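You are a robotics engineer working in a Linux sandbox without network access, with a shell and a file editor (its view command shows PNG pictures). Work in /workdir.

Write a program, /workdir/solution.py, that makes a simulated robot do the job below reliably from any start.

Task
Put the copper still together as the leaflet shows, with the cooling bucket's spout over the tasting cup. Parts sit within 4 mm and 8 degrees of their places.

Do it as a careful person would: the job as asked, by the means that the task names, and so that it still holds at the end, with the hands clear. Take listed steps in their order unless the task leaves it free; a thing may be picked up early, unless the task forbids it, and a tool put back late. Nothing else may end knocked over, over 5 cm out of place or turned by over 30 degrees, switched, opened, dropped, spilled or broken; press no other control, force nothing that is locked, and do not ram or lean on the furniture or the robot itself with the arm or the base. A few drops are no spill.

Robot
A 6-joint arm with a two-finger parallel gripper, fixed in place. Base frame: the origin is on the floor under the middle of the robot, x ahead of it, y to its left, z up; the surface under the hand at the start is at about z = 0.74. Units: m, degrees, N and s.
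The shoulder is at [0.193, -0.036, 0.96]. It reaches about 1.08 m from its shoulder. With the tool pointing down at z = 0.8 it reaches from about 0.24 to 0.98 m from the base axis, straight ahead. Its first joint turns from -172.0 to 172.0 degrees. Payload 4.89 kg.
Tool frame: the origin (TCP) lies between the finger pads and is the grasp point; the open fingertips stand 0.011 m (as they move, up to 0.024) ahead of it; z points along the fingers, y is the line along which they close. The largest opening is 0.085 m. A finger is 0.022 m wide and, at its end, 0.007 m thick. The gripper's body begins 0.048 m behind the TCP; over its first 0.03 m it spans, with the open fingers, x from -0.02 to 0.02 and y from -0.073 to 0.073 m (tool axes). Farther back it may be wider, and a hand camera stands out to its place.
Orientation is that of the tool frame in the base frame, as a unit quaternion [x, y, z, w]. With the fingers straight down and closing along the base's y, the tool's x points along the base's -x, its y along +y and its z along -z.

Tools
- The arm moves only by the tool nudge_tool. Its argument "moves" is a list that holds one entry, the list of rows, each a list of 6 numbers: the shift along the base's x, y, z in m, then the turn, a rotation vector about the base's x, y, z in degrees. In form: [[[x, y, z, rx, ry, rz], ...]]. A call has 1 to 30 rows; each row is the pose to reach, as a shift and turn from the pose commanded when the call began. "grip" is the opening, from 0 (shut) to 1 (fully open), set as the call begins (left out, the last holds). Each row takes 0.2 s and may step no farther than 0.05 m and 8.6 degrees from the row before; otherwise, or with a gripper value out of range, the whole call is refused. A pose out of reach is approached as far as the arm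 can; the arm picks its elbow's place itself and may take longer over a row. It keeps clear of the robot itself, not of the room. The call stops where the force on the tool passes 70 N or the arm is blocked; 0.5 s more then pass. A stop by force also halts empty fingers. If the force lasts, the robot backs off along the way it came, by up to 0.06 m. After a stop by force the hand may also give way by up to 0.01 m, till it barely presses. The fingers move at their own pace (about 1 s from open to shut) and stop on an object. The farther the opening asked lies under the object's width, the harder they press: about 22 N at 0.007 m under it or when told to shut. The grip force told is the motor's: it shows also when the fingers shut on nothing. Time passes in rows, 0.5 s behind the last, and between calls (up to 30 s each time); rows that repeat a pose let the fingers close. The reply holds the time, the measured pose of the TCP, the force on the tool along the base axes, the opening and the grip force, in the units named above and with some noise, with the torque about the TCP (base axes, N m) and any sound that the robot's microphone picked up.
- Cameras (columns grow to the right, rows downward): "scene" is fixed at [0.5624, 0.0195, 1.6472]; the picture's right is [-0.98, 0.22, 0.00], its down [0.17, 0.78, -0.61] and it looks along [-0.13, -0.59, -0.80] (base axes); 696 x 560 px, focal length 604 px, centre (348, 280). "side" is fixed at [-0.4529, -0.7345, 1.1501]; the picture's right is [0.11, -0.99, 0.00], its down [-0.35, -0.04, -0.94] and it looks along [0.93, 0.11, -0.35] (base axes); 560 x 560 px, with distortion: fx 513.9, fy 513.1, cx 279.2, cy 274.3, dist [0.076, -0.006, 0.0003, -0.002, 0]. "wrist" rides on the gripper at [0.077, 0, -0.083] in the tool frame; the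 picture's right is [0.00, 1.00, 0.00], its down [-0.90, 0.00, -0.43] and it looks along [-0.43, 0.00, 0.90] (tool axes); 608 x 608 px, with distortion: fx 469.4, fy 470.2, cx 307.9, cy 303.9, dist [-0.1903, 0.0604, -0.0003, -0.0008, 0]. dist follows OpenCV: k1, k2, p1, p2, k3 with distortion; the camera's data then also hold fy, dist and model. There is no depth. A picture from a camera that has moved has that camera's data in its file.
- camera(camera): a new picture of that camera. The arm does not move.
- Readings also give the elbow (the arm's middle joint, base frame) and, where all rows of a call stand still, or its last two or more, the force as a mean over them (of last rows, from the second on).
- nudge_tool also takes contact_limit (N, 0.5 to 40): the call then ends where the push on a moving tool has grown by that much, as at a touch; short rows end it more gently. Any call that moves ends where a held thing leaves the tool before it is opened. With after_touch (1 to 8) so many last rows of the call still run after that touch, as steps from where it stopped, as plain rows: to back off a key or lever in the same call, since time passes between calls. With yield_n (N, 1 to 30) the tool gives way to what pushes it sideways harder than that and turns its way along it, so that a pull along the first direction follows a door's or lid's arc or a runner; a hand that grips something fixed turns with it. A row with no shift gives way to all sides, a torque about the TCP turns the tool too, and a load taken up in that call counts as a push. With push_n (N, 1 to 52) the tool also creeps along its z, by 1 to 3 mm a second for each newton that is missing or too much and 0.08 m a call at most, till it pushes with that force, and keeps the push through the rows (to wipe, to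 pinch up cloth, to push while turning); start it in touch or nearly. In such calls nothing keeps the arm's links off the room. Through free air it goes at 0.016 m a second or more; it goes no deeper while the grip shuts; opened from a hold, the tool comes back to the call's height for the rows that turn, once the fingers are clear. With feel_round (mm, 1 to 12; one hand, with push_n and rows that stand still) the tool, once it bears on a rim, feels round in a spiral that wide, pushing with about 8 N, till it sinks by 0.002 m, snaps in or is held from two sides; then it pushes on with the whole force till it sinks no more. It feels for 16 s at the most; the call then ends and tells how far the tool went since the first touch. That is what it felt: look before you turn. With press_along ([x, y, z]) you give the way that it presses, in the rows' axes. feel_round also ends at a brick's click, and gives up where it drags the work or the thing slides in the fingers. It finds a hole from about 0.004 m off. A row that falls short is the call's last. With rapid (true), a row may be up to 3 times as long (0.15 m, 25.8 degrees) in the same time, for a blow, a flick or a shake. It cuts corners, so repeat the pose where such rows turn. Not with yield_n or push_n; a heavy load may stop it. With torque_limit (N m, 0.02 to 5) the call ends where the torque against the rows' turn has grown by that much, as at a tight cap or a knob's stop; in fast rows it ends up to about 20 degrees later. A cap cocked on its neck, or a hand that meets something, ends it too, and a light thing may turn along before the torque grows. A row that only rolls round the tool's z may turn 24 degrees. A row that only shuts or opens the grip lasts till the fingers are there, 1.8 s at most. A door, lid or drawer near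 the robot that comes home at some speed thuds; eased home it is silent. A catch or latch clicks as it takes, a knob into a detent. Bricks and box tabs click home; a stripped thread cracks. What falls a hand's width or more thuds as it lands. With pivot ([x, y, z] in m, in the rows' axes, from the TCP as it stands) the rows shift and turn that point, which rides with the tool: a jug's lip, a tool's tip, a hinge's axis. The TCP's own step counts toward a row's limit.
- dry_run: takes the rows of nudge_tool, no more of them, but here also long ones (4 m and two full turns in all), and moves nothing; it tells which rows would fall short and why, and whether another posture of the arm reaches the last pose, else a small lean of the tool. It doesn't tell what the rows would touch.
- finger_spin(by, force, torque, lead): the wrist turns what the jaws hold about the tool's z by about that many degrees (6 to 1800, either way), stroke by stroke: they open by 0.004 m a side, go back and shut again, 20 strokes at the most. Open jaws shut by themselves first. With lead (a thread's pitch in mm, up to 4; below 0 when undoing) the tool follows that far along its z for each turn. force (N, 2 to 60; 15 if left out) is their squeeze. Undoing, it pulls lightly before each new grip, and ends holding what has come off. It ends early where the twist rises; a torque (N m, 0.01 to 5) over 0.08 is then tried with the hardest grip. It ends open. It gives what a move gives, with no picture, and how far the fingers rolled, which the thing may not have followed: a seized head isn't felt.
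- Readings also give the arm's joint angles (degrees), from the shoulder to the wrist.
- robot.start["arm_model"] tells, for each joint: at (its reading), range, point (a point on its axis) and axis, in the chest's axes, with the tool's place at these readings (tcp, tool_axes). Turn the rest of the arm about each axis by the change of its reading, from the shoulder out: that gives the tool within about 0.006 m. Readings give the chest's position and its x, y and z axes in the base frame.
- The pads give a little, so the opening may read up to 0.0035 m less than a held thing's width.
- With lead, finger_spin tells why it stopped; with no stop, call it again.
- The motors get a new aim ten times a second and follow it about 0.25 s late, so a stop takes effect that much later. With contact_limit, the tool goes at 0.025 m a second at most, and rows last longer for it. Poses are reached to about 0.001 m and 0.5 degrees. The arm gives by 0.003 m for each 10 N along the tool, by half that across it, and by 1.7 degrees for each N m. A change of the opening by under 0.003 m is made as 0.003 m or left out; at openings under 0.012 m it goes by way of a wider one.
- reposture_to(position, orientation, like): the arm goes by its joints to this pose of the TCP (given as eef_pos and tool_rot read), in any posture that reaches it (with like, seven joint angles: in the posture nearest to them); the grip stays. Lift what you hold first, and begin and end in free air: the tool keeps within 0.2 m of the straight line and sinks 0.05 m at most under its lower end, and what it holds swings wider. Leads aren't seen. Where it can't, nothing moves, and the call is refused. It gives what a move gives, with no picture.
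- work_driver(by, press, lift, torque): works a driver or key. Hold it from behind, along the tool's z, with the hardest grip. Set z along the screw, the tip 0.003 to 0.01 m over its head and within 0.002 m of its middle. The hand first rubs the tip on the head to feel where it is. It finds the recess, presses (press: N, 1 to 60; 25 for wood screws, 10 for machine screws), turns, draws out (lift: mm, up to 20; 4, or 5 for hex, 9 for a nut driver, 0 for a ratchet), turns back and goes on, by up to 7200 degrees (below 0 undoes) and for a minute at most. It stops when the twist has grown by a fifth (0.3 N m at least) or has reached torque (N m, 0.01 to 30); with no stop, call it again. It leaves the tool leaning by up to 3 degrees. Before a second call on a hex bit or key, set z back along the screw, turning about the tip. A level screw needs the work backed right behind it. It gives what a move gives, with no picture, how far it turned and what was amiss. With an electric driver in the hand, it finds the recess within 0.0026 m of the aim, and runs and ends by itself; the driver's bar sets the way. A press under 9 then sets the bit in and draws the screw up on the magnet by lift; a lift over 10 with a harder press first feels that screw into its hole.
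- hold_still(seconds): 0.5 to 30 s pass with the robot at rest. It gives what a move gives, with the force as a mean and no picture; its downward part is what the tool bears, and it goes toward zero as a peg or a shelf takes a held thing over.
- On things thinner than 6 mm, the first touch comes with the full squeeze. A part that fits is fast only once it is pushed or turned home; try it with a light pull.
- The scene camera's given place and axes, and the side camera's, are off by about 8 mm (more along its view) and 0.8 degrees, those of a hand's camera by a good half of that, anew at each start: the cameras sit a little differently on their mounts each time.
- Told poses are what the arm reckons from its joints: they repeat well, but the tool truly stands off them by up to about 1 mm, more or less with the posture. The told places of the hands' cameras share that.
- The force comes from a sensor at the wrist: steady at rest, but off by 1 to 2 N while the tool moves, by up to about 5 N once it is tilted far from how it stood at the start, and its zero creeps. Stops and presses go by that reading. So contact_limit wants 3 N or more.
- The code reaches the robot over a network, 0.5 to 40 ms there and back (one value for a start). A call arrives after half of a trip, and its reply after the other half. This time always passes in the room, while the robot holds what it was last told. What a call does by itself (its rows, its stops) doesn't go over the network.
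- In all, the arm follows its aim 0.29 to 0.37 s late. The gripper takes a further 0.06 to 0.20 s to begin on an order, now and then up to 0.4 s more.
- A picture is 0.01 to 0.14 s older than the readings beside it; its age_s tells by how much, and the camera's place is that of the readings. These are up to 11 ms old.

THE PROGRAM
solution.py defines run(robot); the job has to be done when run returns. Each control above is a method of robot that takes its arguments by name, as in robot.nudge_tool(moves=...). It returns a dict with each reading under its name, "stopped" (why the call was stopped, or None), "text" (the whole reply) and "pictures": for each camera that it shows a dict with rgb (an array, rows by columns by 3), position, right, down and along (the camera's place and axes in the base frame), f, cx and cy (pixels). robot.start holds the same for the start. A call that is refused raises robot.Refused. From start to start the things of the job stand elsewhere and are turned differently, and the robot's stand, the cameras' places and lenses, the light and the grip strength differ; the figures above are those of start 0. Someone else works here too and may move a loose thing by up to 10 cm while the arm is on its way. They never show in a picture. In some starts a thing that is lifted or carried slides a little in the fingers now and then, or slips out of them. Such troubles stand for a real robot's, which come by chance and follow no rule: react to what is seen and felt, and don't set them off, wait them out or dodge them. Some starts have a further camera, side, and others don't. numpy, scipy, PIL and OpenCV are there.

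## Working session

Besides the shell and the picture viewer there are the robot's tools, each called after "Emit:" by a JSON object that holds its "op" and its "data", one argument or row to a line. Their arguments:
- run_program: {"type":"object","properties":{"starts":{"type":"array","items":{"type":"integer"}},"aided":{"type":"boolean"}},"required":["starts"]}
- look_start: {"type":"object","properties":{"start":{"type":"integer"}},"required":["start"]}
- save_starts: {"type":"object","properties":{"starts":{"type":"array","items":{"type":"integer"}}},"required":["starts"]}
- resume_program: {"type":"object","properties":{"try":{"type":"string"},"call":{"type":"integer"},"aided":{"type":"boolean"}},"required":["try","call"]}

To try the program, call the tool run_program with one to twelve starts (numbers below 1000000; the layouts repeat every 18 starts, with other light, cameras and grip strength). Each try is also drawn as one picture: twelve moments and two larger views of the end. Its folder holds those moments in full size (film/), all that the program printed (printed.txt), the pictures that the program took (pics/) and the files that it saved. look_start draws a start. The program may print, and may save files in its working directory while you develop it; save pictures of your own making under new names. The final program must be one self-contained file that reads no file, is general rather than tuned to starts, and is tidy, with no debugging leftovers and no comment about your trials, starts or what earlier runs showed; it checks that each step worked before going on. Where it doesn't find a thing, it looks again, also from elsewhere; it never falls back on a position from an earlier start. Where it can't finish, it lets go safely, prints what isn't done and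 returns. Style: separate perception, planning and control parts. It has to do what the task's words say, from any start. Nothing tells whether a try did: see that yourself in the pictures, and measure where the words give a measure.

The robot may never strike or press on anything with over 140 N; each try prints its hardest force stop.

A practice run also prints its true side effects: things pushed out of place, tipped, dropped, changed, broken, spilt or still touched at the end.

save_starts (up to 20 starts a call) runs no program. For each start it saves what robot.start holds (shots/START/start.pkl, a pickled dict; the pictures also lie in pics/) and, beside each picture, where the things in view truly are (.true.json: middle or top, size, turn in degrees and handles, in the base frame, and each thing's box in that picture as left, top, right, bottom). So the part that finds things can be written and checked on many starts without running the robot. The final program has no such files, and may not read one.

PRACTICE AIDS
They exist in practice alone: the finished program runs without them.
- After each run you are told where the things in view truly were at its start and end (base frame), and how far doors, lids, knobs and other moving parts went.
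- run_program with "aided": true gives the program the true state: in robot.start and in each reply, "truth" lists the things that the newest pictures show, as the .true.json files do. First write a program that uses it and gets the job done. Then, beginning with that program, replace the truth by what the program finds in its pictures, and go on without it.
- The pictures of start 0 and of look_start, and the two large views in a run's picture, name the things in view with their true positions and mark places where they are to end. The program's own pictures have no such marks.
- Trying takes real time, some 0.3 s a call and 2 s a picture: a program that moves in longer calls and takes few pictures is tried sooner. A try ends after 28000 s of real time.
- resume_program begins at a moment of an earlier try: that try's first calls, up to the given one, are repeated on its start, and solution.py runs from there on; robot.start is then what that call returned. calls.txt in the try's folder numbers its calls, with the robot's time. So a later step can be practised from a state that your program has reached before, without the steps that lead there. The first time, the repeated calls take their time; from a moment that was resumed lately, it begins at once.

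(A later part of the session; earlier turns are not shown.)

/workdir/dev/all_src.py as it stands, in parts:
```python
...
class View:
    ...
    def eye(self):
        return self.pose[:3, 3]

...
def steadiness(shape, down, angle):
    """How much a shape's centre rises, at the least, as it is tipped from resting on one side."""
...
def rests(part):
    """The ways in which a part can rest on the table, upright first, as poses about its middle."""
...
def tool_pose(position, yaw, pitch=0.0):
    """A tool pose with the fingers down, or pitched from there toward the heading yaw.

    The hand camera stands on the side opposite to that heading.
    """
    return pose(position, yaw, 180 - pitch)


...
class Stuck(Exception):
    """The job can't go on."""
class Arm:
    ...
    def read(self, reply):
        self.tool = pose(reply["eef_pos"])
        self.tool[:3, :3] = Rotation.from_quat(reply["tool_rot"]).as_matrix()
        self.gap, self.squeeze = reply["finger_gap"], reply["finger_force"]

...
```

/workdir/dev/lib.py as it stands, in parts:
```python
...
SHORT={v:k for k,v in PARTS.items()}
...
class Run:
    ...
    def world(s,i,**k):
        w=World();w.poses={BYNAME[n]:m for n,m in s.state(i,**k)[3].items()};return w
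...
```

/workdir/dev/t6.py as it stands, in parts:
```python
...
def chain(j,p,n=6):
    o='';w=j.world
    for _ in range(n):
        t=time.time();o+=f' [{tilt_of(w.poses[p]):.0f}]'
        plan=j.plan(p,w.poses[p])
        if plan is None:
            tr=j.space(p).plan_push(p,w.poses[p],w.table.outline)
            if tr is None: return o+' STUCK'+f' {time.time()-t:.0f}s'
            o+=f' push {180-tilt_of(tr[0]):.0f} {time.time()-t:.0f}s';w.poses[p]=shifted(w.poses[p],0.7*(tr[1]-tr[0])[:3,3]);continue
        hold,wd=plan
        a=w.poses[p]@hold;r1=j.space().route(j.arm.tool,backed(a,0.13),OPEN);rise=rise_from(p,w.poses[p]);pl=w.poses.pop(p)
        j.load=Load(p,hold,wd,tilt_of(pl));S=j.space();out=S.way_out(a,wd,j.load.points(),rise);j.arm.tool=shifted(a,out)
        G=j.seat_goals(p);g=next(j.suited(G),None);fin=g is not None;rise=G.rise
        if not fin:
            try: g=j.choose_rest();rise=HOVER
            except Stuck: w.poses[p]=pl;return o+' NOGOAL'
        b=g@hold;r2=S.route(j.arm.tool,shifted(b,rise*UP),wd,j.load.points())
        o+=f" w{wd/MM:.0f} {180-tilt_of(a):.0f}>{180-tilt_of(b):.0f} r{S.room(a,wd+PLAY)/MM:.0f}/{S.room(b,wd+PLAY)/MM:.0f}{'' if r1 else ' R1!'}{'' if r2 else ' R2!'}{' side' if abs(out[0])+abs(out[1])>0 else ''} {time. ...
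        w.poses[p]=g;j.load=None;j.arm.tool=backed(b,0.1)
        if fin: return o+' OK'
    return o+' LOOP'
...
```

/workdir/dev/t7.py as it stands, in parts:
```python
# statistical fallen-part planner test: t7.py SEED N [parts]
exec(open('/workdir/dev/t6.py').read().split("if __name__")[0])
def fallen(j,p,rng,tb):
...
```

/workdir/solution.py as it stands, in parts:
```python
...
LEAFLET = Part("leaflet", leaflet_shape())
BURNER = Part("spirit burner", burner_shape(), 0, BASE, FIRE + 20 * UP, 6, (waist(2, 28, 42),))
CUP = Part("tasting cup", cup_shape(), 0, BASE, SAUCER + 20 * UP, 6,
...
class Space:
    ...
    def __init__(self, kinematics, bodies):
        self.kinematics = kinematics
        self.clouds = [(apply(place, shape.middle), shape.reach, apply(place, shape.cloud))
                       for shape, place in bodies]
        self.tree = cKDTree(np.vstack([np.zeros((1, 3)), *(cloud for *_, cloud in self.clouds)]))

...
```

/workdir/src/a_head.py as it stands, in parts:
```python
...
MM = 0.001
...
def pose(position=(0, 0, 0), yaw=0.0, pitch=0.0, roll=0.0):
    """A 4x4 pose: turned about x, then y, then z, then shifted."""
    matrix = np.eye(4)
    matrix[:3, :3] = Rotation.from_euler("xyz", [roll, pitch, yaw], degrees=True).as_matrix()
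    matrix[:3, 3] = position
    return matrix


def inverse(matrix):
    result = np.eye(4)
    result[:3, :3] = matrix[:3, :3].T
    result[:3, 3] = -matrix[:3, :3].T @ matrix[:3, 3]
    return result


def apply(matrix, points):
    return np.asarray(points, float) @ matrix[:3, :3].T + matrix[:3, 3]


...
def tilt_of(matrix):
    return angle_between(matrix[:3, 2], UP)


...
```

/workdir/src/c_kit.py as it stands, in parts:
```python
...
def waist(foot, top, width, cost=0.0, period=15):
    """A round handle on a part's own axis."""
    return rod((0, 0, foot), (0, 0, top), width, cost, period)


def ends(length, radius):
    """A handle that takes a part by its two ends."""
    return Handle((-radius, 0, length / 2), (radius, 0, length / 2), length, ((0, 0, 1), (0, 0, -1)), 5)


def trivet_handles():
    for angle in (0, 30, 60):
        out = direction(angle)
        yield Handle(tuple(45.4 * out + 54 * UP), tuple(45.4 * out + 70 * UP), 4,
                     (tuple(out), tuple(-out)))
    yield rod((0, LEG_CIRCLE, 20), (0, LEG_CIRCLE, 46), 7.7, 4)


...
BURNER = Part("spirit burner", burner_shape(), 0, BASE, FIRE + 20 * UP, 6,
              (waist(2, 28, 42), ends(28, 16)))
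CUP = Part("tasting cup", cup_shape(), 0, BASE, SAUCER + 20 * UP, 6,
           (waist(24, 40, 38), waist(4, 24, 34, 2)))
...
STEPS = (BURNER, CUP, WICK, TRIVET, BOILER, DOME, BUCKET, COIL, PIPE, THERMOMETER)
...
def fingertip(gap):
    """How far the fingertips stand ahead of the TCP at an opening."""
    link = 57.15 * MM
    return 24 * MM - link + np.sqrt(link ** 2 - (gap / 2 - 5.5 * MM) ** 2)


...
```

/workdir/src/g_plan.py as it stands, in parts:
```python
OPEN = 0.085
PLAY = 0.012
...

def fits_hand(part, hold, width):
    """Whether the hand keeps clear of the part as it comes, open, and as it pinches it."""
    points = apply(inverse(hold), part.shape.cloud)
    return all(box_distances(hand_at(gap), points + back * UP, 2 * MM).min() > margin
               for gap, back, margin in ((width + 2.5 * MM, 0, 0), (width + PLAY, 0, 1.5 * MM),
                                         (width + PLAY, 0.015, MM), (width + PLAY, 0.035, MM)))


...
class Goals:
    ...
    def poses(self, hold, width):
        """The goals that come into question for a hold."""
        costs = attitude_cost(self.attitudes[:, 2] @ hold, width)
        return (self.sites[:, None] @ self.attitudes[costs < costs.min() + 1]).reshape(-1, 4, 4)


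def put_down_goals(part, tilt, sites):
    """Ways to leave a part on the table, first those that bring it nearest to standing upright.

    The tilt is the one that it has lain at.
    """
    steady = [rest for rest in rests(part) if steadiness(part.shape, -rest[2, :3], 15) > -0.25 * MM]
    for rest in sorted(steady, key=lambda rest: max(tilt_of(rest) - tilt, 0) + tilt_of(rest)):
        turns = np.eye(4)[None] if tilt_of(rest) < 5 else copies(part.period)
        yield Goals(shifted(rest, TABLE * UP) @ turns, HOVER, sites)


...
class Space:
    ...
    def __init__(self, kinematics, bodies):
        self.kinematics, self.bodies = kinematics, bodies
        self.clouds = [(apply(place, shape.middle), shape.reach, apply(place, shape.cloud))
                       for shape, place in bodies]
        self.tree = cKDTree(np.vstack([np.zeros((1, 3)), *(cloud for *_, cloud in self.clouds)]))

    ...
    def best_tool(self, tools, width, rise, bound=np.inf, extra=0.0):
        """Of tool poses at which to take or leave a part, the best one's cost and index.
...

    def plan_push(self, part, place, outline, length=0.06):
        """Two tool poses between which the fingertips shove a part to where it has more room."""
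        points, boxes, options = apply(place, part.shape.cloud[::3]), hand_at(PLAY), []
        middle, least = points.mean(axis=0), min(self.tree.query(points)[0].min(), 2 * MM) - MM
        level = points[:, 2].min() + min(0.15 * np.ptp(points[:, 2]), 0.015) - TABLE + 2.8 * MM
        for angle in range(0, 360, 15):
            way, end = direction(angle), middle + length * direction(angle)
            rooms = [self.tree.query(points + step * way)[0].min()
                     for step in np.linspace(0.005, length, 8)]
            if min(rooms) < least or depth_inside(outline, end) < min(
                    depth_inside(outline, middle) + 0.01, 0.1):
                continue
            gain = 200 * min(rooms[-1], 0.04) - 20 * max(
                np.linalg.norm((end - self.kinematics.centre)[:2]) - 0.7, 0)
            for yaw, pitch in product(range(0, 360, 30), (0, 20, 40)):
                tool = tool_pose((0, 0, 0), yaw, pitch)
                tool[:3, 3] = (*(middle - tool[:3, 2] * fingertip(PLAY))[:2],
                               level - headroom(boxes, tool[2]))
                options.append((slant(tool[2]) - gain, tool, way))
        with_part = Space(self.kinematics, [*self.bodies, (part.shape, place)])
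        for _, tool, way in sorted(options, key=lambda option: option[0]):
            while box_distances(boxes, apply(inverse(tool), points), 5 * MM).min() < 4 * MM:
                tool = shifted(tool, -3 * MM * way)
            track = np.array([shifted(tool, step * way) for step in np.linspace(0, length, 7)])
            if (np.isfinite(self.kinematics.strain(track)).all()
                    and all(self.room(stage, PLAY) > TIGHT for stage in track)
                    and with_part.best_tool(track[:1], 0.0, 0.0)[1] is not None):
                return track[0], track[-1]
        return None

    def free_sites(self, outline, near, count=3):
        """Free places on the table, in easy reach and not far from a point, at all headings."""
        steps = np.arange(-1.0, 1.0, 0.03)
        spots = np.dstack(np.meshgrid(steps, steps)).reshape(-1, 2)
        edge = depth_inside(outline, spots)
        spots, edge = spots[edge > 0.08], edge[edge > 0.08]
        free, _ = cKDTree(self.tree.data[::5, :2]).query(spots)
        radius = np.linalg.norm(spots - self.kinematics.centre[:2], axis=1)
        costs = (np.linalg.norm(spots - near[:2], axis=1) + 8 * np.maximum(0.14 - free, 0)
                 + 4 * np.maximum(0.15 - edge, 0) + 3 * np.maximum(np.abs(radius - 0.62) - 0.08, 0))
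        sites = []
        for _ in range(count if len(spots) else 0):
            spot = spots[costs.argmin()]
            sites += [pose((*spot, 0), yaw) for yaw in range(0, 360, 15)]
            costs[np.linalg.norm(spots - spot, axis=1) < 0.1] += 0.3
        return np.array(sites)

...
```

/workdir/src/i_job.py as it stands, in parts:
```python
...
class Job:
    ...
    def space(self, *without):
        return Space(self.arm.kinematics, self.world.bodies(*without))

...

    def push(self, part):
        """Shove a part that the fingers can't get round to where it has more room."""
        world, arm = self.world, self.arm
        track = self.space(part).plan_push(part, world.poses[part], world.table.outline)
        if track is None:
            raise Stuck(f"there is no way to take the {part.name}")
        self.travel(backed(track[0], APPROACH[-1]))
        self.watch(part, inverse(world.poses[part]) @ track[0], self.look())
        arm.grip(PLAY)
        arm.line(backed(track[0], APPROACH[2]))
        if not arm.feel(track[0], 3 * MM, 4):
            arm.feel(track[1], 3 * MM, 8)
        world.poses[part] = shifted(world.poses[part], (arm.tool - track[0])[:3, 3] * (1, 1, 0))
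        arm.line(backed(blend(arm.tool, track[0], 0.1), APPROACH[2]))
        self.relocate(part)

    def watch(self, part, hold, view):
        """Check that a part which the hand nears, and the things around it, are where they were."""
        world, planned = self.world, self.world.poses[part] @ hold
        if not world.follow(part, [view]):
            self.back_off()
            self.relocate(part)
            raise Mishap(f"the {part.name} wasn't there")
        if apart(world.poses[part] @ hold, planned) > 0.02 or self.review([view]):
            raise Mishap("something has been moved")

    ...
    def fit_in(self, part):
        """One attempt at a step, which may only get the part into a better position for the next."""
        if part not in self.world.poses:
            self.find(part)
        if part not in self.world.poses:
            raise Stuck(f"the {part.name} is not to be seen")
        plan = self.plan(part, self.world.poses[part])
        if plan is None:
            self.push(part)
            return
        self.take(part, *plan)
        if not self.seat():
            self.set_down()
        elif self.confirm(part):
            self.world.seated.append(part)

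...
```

```bash
cd /workdir && python3 - <<'EOF'
s=open('/workdir/src/g_plan.py').read()
old=s[s.index('    def plan_push('):s.index('    def free_sites(')]
new='''    def plan_rescue(self, part, place):
        """A hold, with its width, that gets a part out of a tight spot. None if there is none."""
        for hold, width in bulk_holds(part, place):
            tools = (place @ hold)[None]
            if (self.best_tool(tools, width, 0.01)[1] is not None and fits_hand(part, hold, width)):
                return hold, width
        return None

'''
s=s.replace(old,new)
s=s.replace("        self.kinematics, self.bodies = kinematics, bodies\n","        self.kinematics = kinematics\n")
s=s.replace('''def fits_hand(part, hold, width):''','''def bulk_holds(part, place):
    """Holds that pinch a part round its middle from any side, the plainest first, with widths."""
    points = apply(place, part.shape.cloud)
    middle = apply(place, part.shape.skin[:, :3].mean(axis=0))
    for depth, side, pitch, yaw in product((7, 3), (0, 5, -5, 9, -9), (0, 15, -15, 30, -30),
                                           range(0, 360, 15)):
        tips = tool_pose(middle, yaw, pitch) @ pose((side * MM, 0, depth * MM))
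        x, y, z = apply(inverse(tips), points).T
        between = y[(np.abs(x) < 11 * MM) & (z < 0)]
        if len(between) and (width := np.ptp(between)) + PLAY < OPEN:
            shift = pose((0, between.min() + width / 2, -fingertip(width)))
            yield inverse(place) @ tips @ shift, width


def fits_hand(part, hold, width):''')
old=s[s.index('    steady = [rest for rest in rests(part)'):s.index('        turns = np.eye(4)[None] if tilt_of(rest) < 5')]
new='''    def rank(rest):
        shaky = steadiness(part.shape, -rest[2, :3], 15) < -0.25 * MM
        return shaky, max(tilt_of(rest) - tilt, 0) + tilt_of(rest)

    for rest in sorted(rests(part), key=rank):
'''
s=s.replace(old,new)
open('/workdir/src/g_plan.py','w').write(s)
s=open('/workdir/src/c_kit.py').read()
old=s[s.index('def ends(length'):s.index('def trivet_handles')]
s=s.replace(old,'').replace('''6,
              (waist(2, 28, 42), ends(28, 16)))''','6, (waist(2, 28, 42),))')
open('/workdir/src/c_kit.py','w').write(s)
s=open('/workdir/src/i_job.py').read()
old=s[s.index('    def push(self, part):'):s.index('    def watch(self')]
s=s.replace(old,'')
s=s.replace('''        plan = self.plan(part, self.world.poses[part])
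        if plan is None:
            self.push(part)
            return
''','''        place = self.world.poses[part]
        plan = self.plan(part, place) or self.space(part).plan_rescue(part, place)
        if plan is None:
            raise Stuck(f"there is no way to take the {part.name}")
''')
open('/workdir/src/i_job.py','w').write(s)
s=open('/workdir/dev/t6.py').read()
old=s[s.index('            tr=j.space(p).plan_push'):s.index('        hold,wd=plan')]
s=s.replace(old,'''            plan=j.space(p).plan_rescue(p,w.poses[p]);o+=' rescue'
            if plan is None: return o+' STUCK'+f' {time.time()-t:.0f}s'
''')
open('/workdir/dev/t6.py','w').write(s)
EOF
python3 - <<'EOF'
exec(open('/workdir/dev/lib.py').read())
for p in STEPS: print(SHORT[p],[(round(tilt_of(r)),round(steadiness(p.shape,-r[2,:3],15)*1000,2)) for r in rests(p)])
EOF
(timeout 500 python3 dev/t7.py 0 20 cup thermometer > dev/t7a.txt 2>&1 &); timeout 500 python3 dev/t7.py 0 20 wick burner > dev/t7b.txt 2>&1; cat dev/t7a.txt dev/t7b.txt | grep  "STUCK\|LOOP\|NOGOAL\|!\|Error\|rescue" | cut -c1-200
```

```text
burner [(0, np.float64(4.64)), (180, np.float64(4.95)), (90, np.float64(0.02))]
cup [(0, np.float64(3.11)), (85, np.float64(0.23)), (180, np.float64(4.04))]
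wick [(0, np.float64(0.75)), (90, np.float64(0.05)), (135, np.float64(0.07)), (62, np.float64(-0.13)), (180, np.float64(0.07))]
trivet [(0, np.float64(5.52)), (180, np.float64(11.34)), (71, np.float64(3.15))]
boiler [(0, np.float64(9.22)), (121, np.float64(0.14)), (180, np.float64(4.3))]
dome [(0, np.float64(3.71)), (79, np.float64(0.11)), (116, np.float64(0.14)), (180, np.float64(1.14))]
bucket [(0, np.float64(5.1)), (90, np.float64(0.94)), (90, np.float64(0.92)), (90, np.float64(-0.23)), (180, np.float64(4.77))]
coil [(0, np.float64(2.48)), (83, np.float64(0.1)), (83, np.float64(0.26)), (83, np.float64(0.26)), (180, np.float64(0.95))]
pipe [(0, np.float64(-15.95)), (90, np.float64(4.16)), (90, np.float64(4.16))]
thermometer [(0, np.float64(-0.3)), (180, np.float64(3.49)), (51, np.float64(0.04)), (90, np.float64(-0.05))]
13 35 cup  R0.74  [85] w38 27>60 r6/14 R2! 2s OK
1 26 burner T R0.89  [90] rescue w31 0>0 r6/18 5s [90] w42 40>50 r8/10 2s OK
2 27 wick T R0.71  [62] rescue w29 0>0 r5/9 13s [62] w22 22>40 r7/5 6s OK
4 31 burner T R0.66  [90] rescue w39 0>0 r10/19 10s [90] w42 40>50 r8/10 4s OK
5 32 wick  R0.67  [135] rescue w25 30>13 r7/6 R2! 7s [135] w22 5>40 r9/5 2s [90] w22 11>19 r8/8 6s [62] w22 22>40 r7/5 4s OK
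8 18 wick T R0.75  [135] rescue STUCK 7s
11 20 wick  R0.72  [135] rescue w26 0>0 r8/8 5s [135] w22 35>39 r7/6 2s [62] w22 22>40 r7/5 2s OK
12 30 wick  R0.71  [90] rescue w30 0>0 r5/8 7s [90] w22 11>19 r8/8 5s [62] w22 22>40 r7/5 3s OK
12 29 burner T R0.56  [90] rescue w34 0>0 r7/18 8s [90] w42 40>50 r8/10 2s OK
13 18 wick T R0.77  [62] rescue STUCK 7s
16 21 wick T R0.71  [62] rescue STUCK 9s
18 22 wick T R0.72  [135] rescue w25 15>40 r7/5 8s [90] w22 30>60 r5/4 5s [0] w22 0>0 r17/8 4s OK
```

```bash
cd /workdir && grep -h "follow\|^.*\] seat $" runs/013_start3/log.txt | grep -B1 -A0 "follow [a-z ]*[a-z]   =>" | grep "   =>" | sed -e 's/\(0\.[0-9][0-9]\)[0-9]\{6,\}/\1/g' -e 's/truth.*//' | cut -c1-150; grep "contact_limit': 15" runs/013_start3/log.txt | sed 's/.*F \[/F [/' | cut -c1-80
```

```text
[62 t174 c46] follow still base   => True 0.94 still ba (608.8,-376.9,740.0 y-63.8 t0.0) err[0.1, 0.2, -0.0] 
[64 t176 c47] follow still base   => True 0.92 still ba (609.0,-377.1,740.0 y-63.9 t0.0) err[0.3, -0.0, -0.0] 
[75 t196 c48] follow still base   => True 0.95 still ba (608.7,-377.1,740.0 y-63.8 t0.0) err[0.0, 0.1, -0.0] 
[90 t232 c50] follow still base   => True 0.85 still ba (608.7,-376.9,740.0 y-63.9 t0.0) err[-0.0, 0.2, -0.0] 
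[92 t234 c51] follow still base   => True 0.86 still ba (608.4,-377.0,740.0 y-63.9 t0.0) err[-0.4, 0.1, -0.0] 
[103 t254 c52] follow still base   => True 0.94 still ba (608.7,-377.1,740.0 y-63.8 t0.0) err[-0.0, 0.1, -0.0] 
[117 t287 c60] follow still base   => True 0.97 still ba (608.6,-376.7,740.0 y-63.9 t0.0) err[-0.1, 0.4, -0.0] 
[117 t287 c60] follow spirit burner   => True 0.83 spirit b (591.6,-312.9,760.0 y-63.9 t0.0) err[0.5, 0.1, -0.0] 
[119 t289 c60] follow still base   => True 0.94 still ba (608.5,-377.0,740.0 y-63.9 t0.0) err[-0.2, 0.1, -0.0] 
[119 t289 c60] follow spirit burner   => True 0.73 spirit b (591.5,-313.3,760.0 y-63.9 t0.0) err[0.5, -0.3, -0.0] 
[130 t313 c61] follow still base   => True 1.0154540704575754 still ba (608.7,-376.9,740.0 y-63.9 t0.0) err[-0.0, 0.2, -0.0] 
[145 t347 c64] follow still base   => True 0.97 still ba (608.9,-377.0,740.0 y-63.8 t0.0) err[0.2, 0.1, -0.0] 
[147 t349 c64] follow still base   => True 0.97 still ba (608.7,-377.0,740.0 y-63.8 t0.0) err[-0.0, 0.1, -0.0] 
[157 t368 c65] follow still base   => True 0.96 still ba (608.6,-376.9,740.0 y-63.8 t0.0) err[-0.1, 0.3, -0.0] 
[171 t397 c67] follow still base   => True 0.94 still ba (608.6,-376.6,740.0 y-63.8 t0.0) err[-0.1, 0.5, -0.0] 
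[171 t397 c67] follow trivet   => True 0.62 trivet (590.3,-316.6,760.0 y-66.2 t0.0) err[-0.3, -4.3, -0.0] 
[173 t399 c67] follow still base   => True 0.97 still ba (608.8,-376.8,740.0 y-63.8 t0.0) err[0.1, 0.4, -0.0] 
[173 t399 c67] follow trivet   => None None trivet (590.5,-316.8,760.0 y-66.2 t0.0) err[-0.1, -4.4, -0.0] 
[184 t422 c68] follow still base   => True 0.97 still ba (609.1,-376.7,740.0 y-63.9 t0.0) err[0.4, 0.4, -0.0] 
[227 t522 c76] follow still base   => None None still ba (609.1,-376.7,740.0 y-63.9 t0.0) err[0.4, 0.4, -0.0] 
[227 t522 c76] follow boiler   => False 0.19 boiler (590.9,-316.0,822.0 y-63.9 t0.0) err[-0.1, -0.0, 0.1] 
[229 t524 c77] follow still base   => None None still ba (609.1,-376.7,740.0 y-63.9 t0.0) err[0.4, 0.4, -0.0] 
[229 t524 c77] follow boiler   => False 0.14 boiler (590.9,-316.0,822.0 y-63.9 t0.0) err[-0.1, -0.0, 0.1] 
[240 t545 c78] follow still base   => True 0.55 still ba (609.2,-377.1,740.0 y-63.9 t0.0) err[0.4, 0.0, -0.0] 
[344 t813 c101] follow still base   => True 0.88 still ba (609.0,-376.9,740.0 y-63.8 t0.0) err[0.2, 0.3, -0.0] 
[346 t815 c101] follow still base   => True 0.85 still ba (608.9,-377.0,740.0 y-63.8 t0.0) err[0.2, 0.1, -0.0] 
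[357 t836 c102] follow still base   => True 0.87 still ba (608.8,-376.8,740.0 y-63.9 t0.0) err[0.1, 0.3, -0.0] 
[370 t864 c104] follow still base   => True 0.86 still ba (608.2,-378.9,740.0 y-63.6 t0.0) err[-0.5, -1.8, -0.0] 
[370 t864 c105] follow cooling bucket   => True 0.65 cooling  (656.0,-443.3,833.0 y-63.2 t0.0) err[-0.3, -0.3, 0.5] 
[372 t866 c105] follow still base   => True 0.87 still ba (609.7,-378.4,740.0 y-64.5 t0.0) err[1.0, -1.3, -0.0] 
[372 t866 c105] follow cooling bucket   => True 0.59 cooling  (656.4,-443.3,833.0 y-63.2 t0.0) err[0.2, -0.3, 0.5] 
[384 t897 c106] follow still base   => True 0.91 still ba (609.0,-376.8,740.0 y-63.9 t0.0) err[0.3, 0.3, -0.0] 
[399 t936 c110] follow still base   => True 0.87 still ba (608.0,-377.1,740.0 y-63.7 t0.0) err[-0.7, 0.1, -0.0] 
[399 t936 c110] follow dome   => True 0.74 dome (590.3,-315.8,908.2 y-63.7 t0.0) err[0.3, -0.8, 0.2] 
[399 t936 c110] follow coil   => None None coil (655.5,-444.1,844.0 y-64.2 t0.0) err[-0.5, -0.1, 0.6] 
[401 t938 c111] follow still base   => True 0.93 still ba (608.1,-376.4,740.0 y-63.6 t0.0) err[-0.7, 0.7, -0.0] 
[401 t938 c111] follow dome   => True 0.74 dome (590.6,-315.3,908.2 y-63.6 t0.0) err[0.6, -0.3, 0.2] 
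[401 t938 c111] follow coil   => None None coil (655.7,-443.4,844.0 y-64.1 t0.0) err[-0.3, 0.6, 0.6] 
[412 t962 c112] follow still base   => True 0.87 still ba (609.0,-376.7,740.0 y-63.9 t0.0) err[0.3, 0.4, -0.0] 
[426 t994 c114] follow still base   => True 0.96 still ba (609.2,-377.1,740.0 y-64.0 t0.0) err[0.5, 0.1, -0.0] 
[426 t994 c114] follow swan neck   => True 0.64 swan nec (590.2,-314.2,935.0 y-63.2 t0.0) err[0.4, 0.5, 0.0] 
[428 t996 c114] follow still base   => True 0.93 still ba (608.9,-376.7,740.0 y-64.1 t0.0) err[0.2, 0.5, -0.0] 
[428 t996 c114] follow swan neck   => True 0.62 swan nec (590.1,-314.0,935.0 y-63.2 t0.0) err[0.4, 0.7, 0.0] 
[439 t1019 c115] follow still base   => True 0.93 still ba (608.9,-376.3,740.0 y-64.0 t0.0) err[0.1, 0.9, -0.0] 
[448 t1042 c116] follow still base   => True 0.89 still ba (608.4,-377.0,740.0 y-63.9 t0.0) err[-0.4, 0.1, -0.0] 
[453 t1058 c118] follow still base   => True 0.87 still ba (608.2,-376.8,740.0 y-63.8 t0.0) err[-0.5, 0.3, -0.0] 
F [-0.3, -1.0, -0.7] M [0.14, -0.04, 0.0] g 0.0428 25.0 
F [0.2, -0.9, -1.3] M [0.11, 0.04, 0.0] g 0.0364 21.7 
F [0.6, -0.7, -0.5] M [0.09, 0.08, 0.0] g 0.0221 27.6 
F [0.7, -0.8, -2.4] M [0.05, 0.17, 0.0] g 0.0039 24.7 
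F [0.0, -1.4, -3.8] M [0.18, -0.02, 0.04] g 0.0487 23.5 
F [-0.1, -2.1, -3.1] M [0.2, -0.14, 0.16] g 0.0207 24.8 
F [0.4, -2.5, -2.8] M [0.32, -0.07, 0.2] g 0.0207 23.4 
F [0.0, -1.0, -2.2] M [0.11, 0.0, 0.01] g 0.0577 24.4 
F [1.3, -0.7, -2.4] M [0.1, 0.26, 0.03] g 0.0571 23.6 
F [-0.1, -2.3, -4.2] M [0.08, -0.14, 0.2] g 0.0577 24.5 
F [0.5, -1.6, -3.0] M [0.19, 0.07, 0.01] g 0.0577 25.0 
F [0.1, -1.2, -2.5] M [0.14, 0.03, 0.01] g 0.0207 24.2 
F [0.5, -1.9, -1.5] M [0.24, 0.07, 0.01] g 0.0115 23.6 
F [0.2, -1.4, -1.5] M [0.16, 0.01, 0.01] g 0.0316 27.4 
```

```bash
cd /workdir && ls -la . src dev && wc -l src/*
```

```text
.:
total 136
drwxr-xr-x  9 agent agent  4096 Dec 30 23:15 .
drwxr-xr-x 22 root  root   4096 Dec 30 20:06 ..
drwxr-xr-x  2 agent agent  4096 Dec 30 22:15 data
drwxr-xr-x  2 agent agent  4096 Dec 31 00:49 dev
drwxr-xr-x  2 agent agent  4096 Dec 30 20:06 pics
drwxr-xr-x 40 agent agent  4096 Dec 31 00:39 runs
drwxr-xr-x 20 agent agent  4096 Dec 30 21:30 shots
-rw-r--r--  1 agent agent 98152 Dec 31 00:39 solution.py
drwxr-xr-x  2 agent agent  4096 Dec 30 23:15 src
drwxr-xr-x  3 agent agent  4096 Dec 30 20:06 start0

dev:
total 105252
drwxr-xr-x 2 agent agent     4096 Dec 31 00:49 .
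drwxr-xr-x 9 agent agent     4096 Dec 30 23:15 ..
-rw-r--r-- 1 agent agent    99565 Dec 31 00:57 all_src.py
-rw-r--r-- 1 agent agent  1850895 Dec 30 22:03 c_a.png
-rw-r--r-- 1 agent agent  1707566 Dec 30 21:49 c_b.png
-rw-r--r-- 1 agent agent 83888248 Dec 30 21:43 close5.pkl
-rw-r--r-- 1 agent agent     1976 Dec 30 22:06 collect.py
-rw-r--r-- 1 agent agent      999 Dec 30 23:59 d1.py
-rw-r--r-- 1 agent agent      924 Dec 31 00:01 d2.py
-rw-r--r-- 1 agent agent     5136 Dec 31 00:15 debug.py
-rw-r--r-- 1 agent agent     2312 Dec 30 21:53 dims.py
-rw-r--r-- 1 agent agent     1897 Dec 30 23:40 dropcollect.py
-rw-r--r-- 1 agent agent     1368 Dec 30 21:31 explore_head.py
-rw-r--r-- 1 agent agent     1600 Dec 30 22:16 gmm.py
-rw-r--r-- 1 agent agent  6258368 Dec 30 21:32 l.png
-rw-r--r-- 1 agent agent  1813832 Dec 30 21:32 l_all.png
-rwxr-xr-x 1 agent agent      404 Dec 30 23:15 lg.sh
-rw-r--r-- 1 agent agent     4982 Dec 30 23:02 lib.py
-rw-r--r-- 1 agent agent      701 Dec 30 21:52 m1.py
-rw-r--r-- 1 agent agent     1148 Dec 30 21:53 m2.pkl
-rw-r--r-- 1 agent agent     1583 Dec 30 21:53 m2.py
-rw-r--r-- 1 agent agent     1172 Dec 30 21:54 m2b.pkl
-rw-r--r-- 1 agent agent     1131 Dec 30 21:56 m2c.pkl
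-rw-r--r-- 1 agent agent     2089 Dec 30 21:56 m2c.py
-rw-r--r-- 1 agent agent     5136 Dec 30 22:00 m3.py
-rw-r--r-- 1 agent agent     1084 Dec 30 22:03 m4.py
-rw-r--r-- 1 agent agent     1327 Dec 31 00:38 mast.py
-rwxr-xr-x 1 agent agent      224 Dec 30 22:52 mk.sh
-rw-r--r-- 1 agent agent   391543 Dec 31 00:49 o.png
-rw-r--r-- 1 agent agent     1135 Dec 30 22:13 p1.py
-rw-r--r-- 1 agent agent     1856 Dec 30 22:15 p2.py
-rw-r--r-- 1 agent agent     1039 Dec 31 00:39 probe1.py
-rw-r--r-- 1 agent agent     1744 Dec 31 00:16 rests19.txt
-rw-r--r-- 1 agent agent      742 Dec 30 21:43 sh2.py
-rw-r--r-- 1 agent agent     1001 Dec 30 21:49 sh3.py
-rw-r--r-- 1 agent agent     1094 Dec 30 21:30 sheet.py
-rw-r--r-- 1 agent agent  3798210 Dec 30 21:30 sheet0.png
-rw-r--r-- 1 agent agent  3862762 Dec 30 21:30 sheet1.png
-rw-r--r-- 1 agent agent  3887977 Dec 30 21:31 sheet2.png
-rw-r--r-- 1 agent agent      213 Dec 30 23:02 show.py
-rw-r--r-- 1 agent agent     1156 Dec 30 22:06 t1.py
-rw-r--r-- 1 agent agent     1998 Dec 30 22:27 t2.py
-rw-r--r-- 1 agent agent     2042 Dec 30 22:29 t3.py
-rw-r--r-- 1 agent agent     1081 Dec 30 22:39 t4.py
-rw-r--r-- 1 agent agent     1046 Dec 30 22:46 t5.py
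-rw-r--r-- 1 agent agent     3349 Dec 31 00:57 t6.py
-rw-r--r-- 1 agent agent     1622 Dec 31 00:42 t7.py
-rw-r--r-- 1 agent agent     2413 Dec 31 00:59 t7a.txt
-rw-r--r-- 1 agent agent     2626 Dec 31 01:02 t7b.txt
-rw-r--r-- 1 agent agent      875 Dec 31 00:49 t8.py
-rw-r--r-- 1 agent agent      838 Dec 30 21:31 util.py
-rw-r--r-- 1 agent agent      315 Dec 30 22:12 v1.py
-rw-r--r-- 1 agent agent      423 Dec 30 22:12 v2.py
-rw-r--r-- 1 agent agent      573 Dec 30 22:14 v3.py
-rw-r--r-- 1 agent agent     1218 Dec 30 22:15 v4.py
-rw-r--r-- 1 agent agent      642 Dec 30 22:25 v5.py

src:
total 124
drwxr-xr-x 2 agent agent  4096 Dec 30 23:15 .
drwxr-xr-x 9 agent agent  4096 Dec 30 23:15 ..
-rw-r--r-- 1 agent agent  3448 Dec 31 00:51 a_head.py
-rw-r--r-- 1 agent agent 10172 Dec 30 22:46 b_shape.py
-rw-r--r-- 1 agent agent  9309 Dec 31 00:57 c_kit.py
-rw-r--r-- 1 agent agent 12303 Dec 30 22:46 d_view.py
-rw-r--r-- 1 agent agent 11445 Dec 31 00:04 e_find.py
-rw-r--r-- 1 agent agent 10057 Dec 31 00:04 e_world.py
-rw-r--r-- 1 agent agent  6460 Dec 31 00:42 f_kin.py
-rw-r--r-- 1 agent agent 15441 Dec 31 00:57 g_plan.py
-rw-r--r-- 1 agent agent  3265 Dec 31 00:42 h_arm.py
-rw-r--r-- 1 agent agent 17665 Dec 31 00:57 i_job.py
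  113 src/a_head.py
  195 src/b_shape.py
  224 src/c_kit.py
  250 src/d_view.py
  219 src/e_find.py
  195 src/e_world.py
  122 src/f_kin.py
  314 src/g_plan.py
   79 src/h_arm.py
  404 src/i_job.py
 2115 total
```

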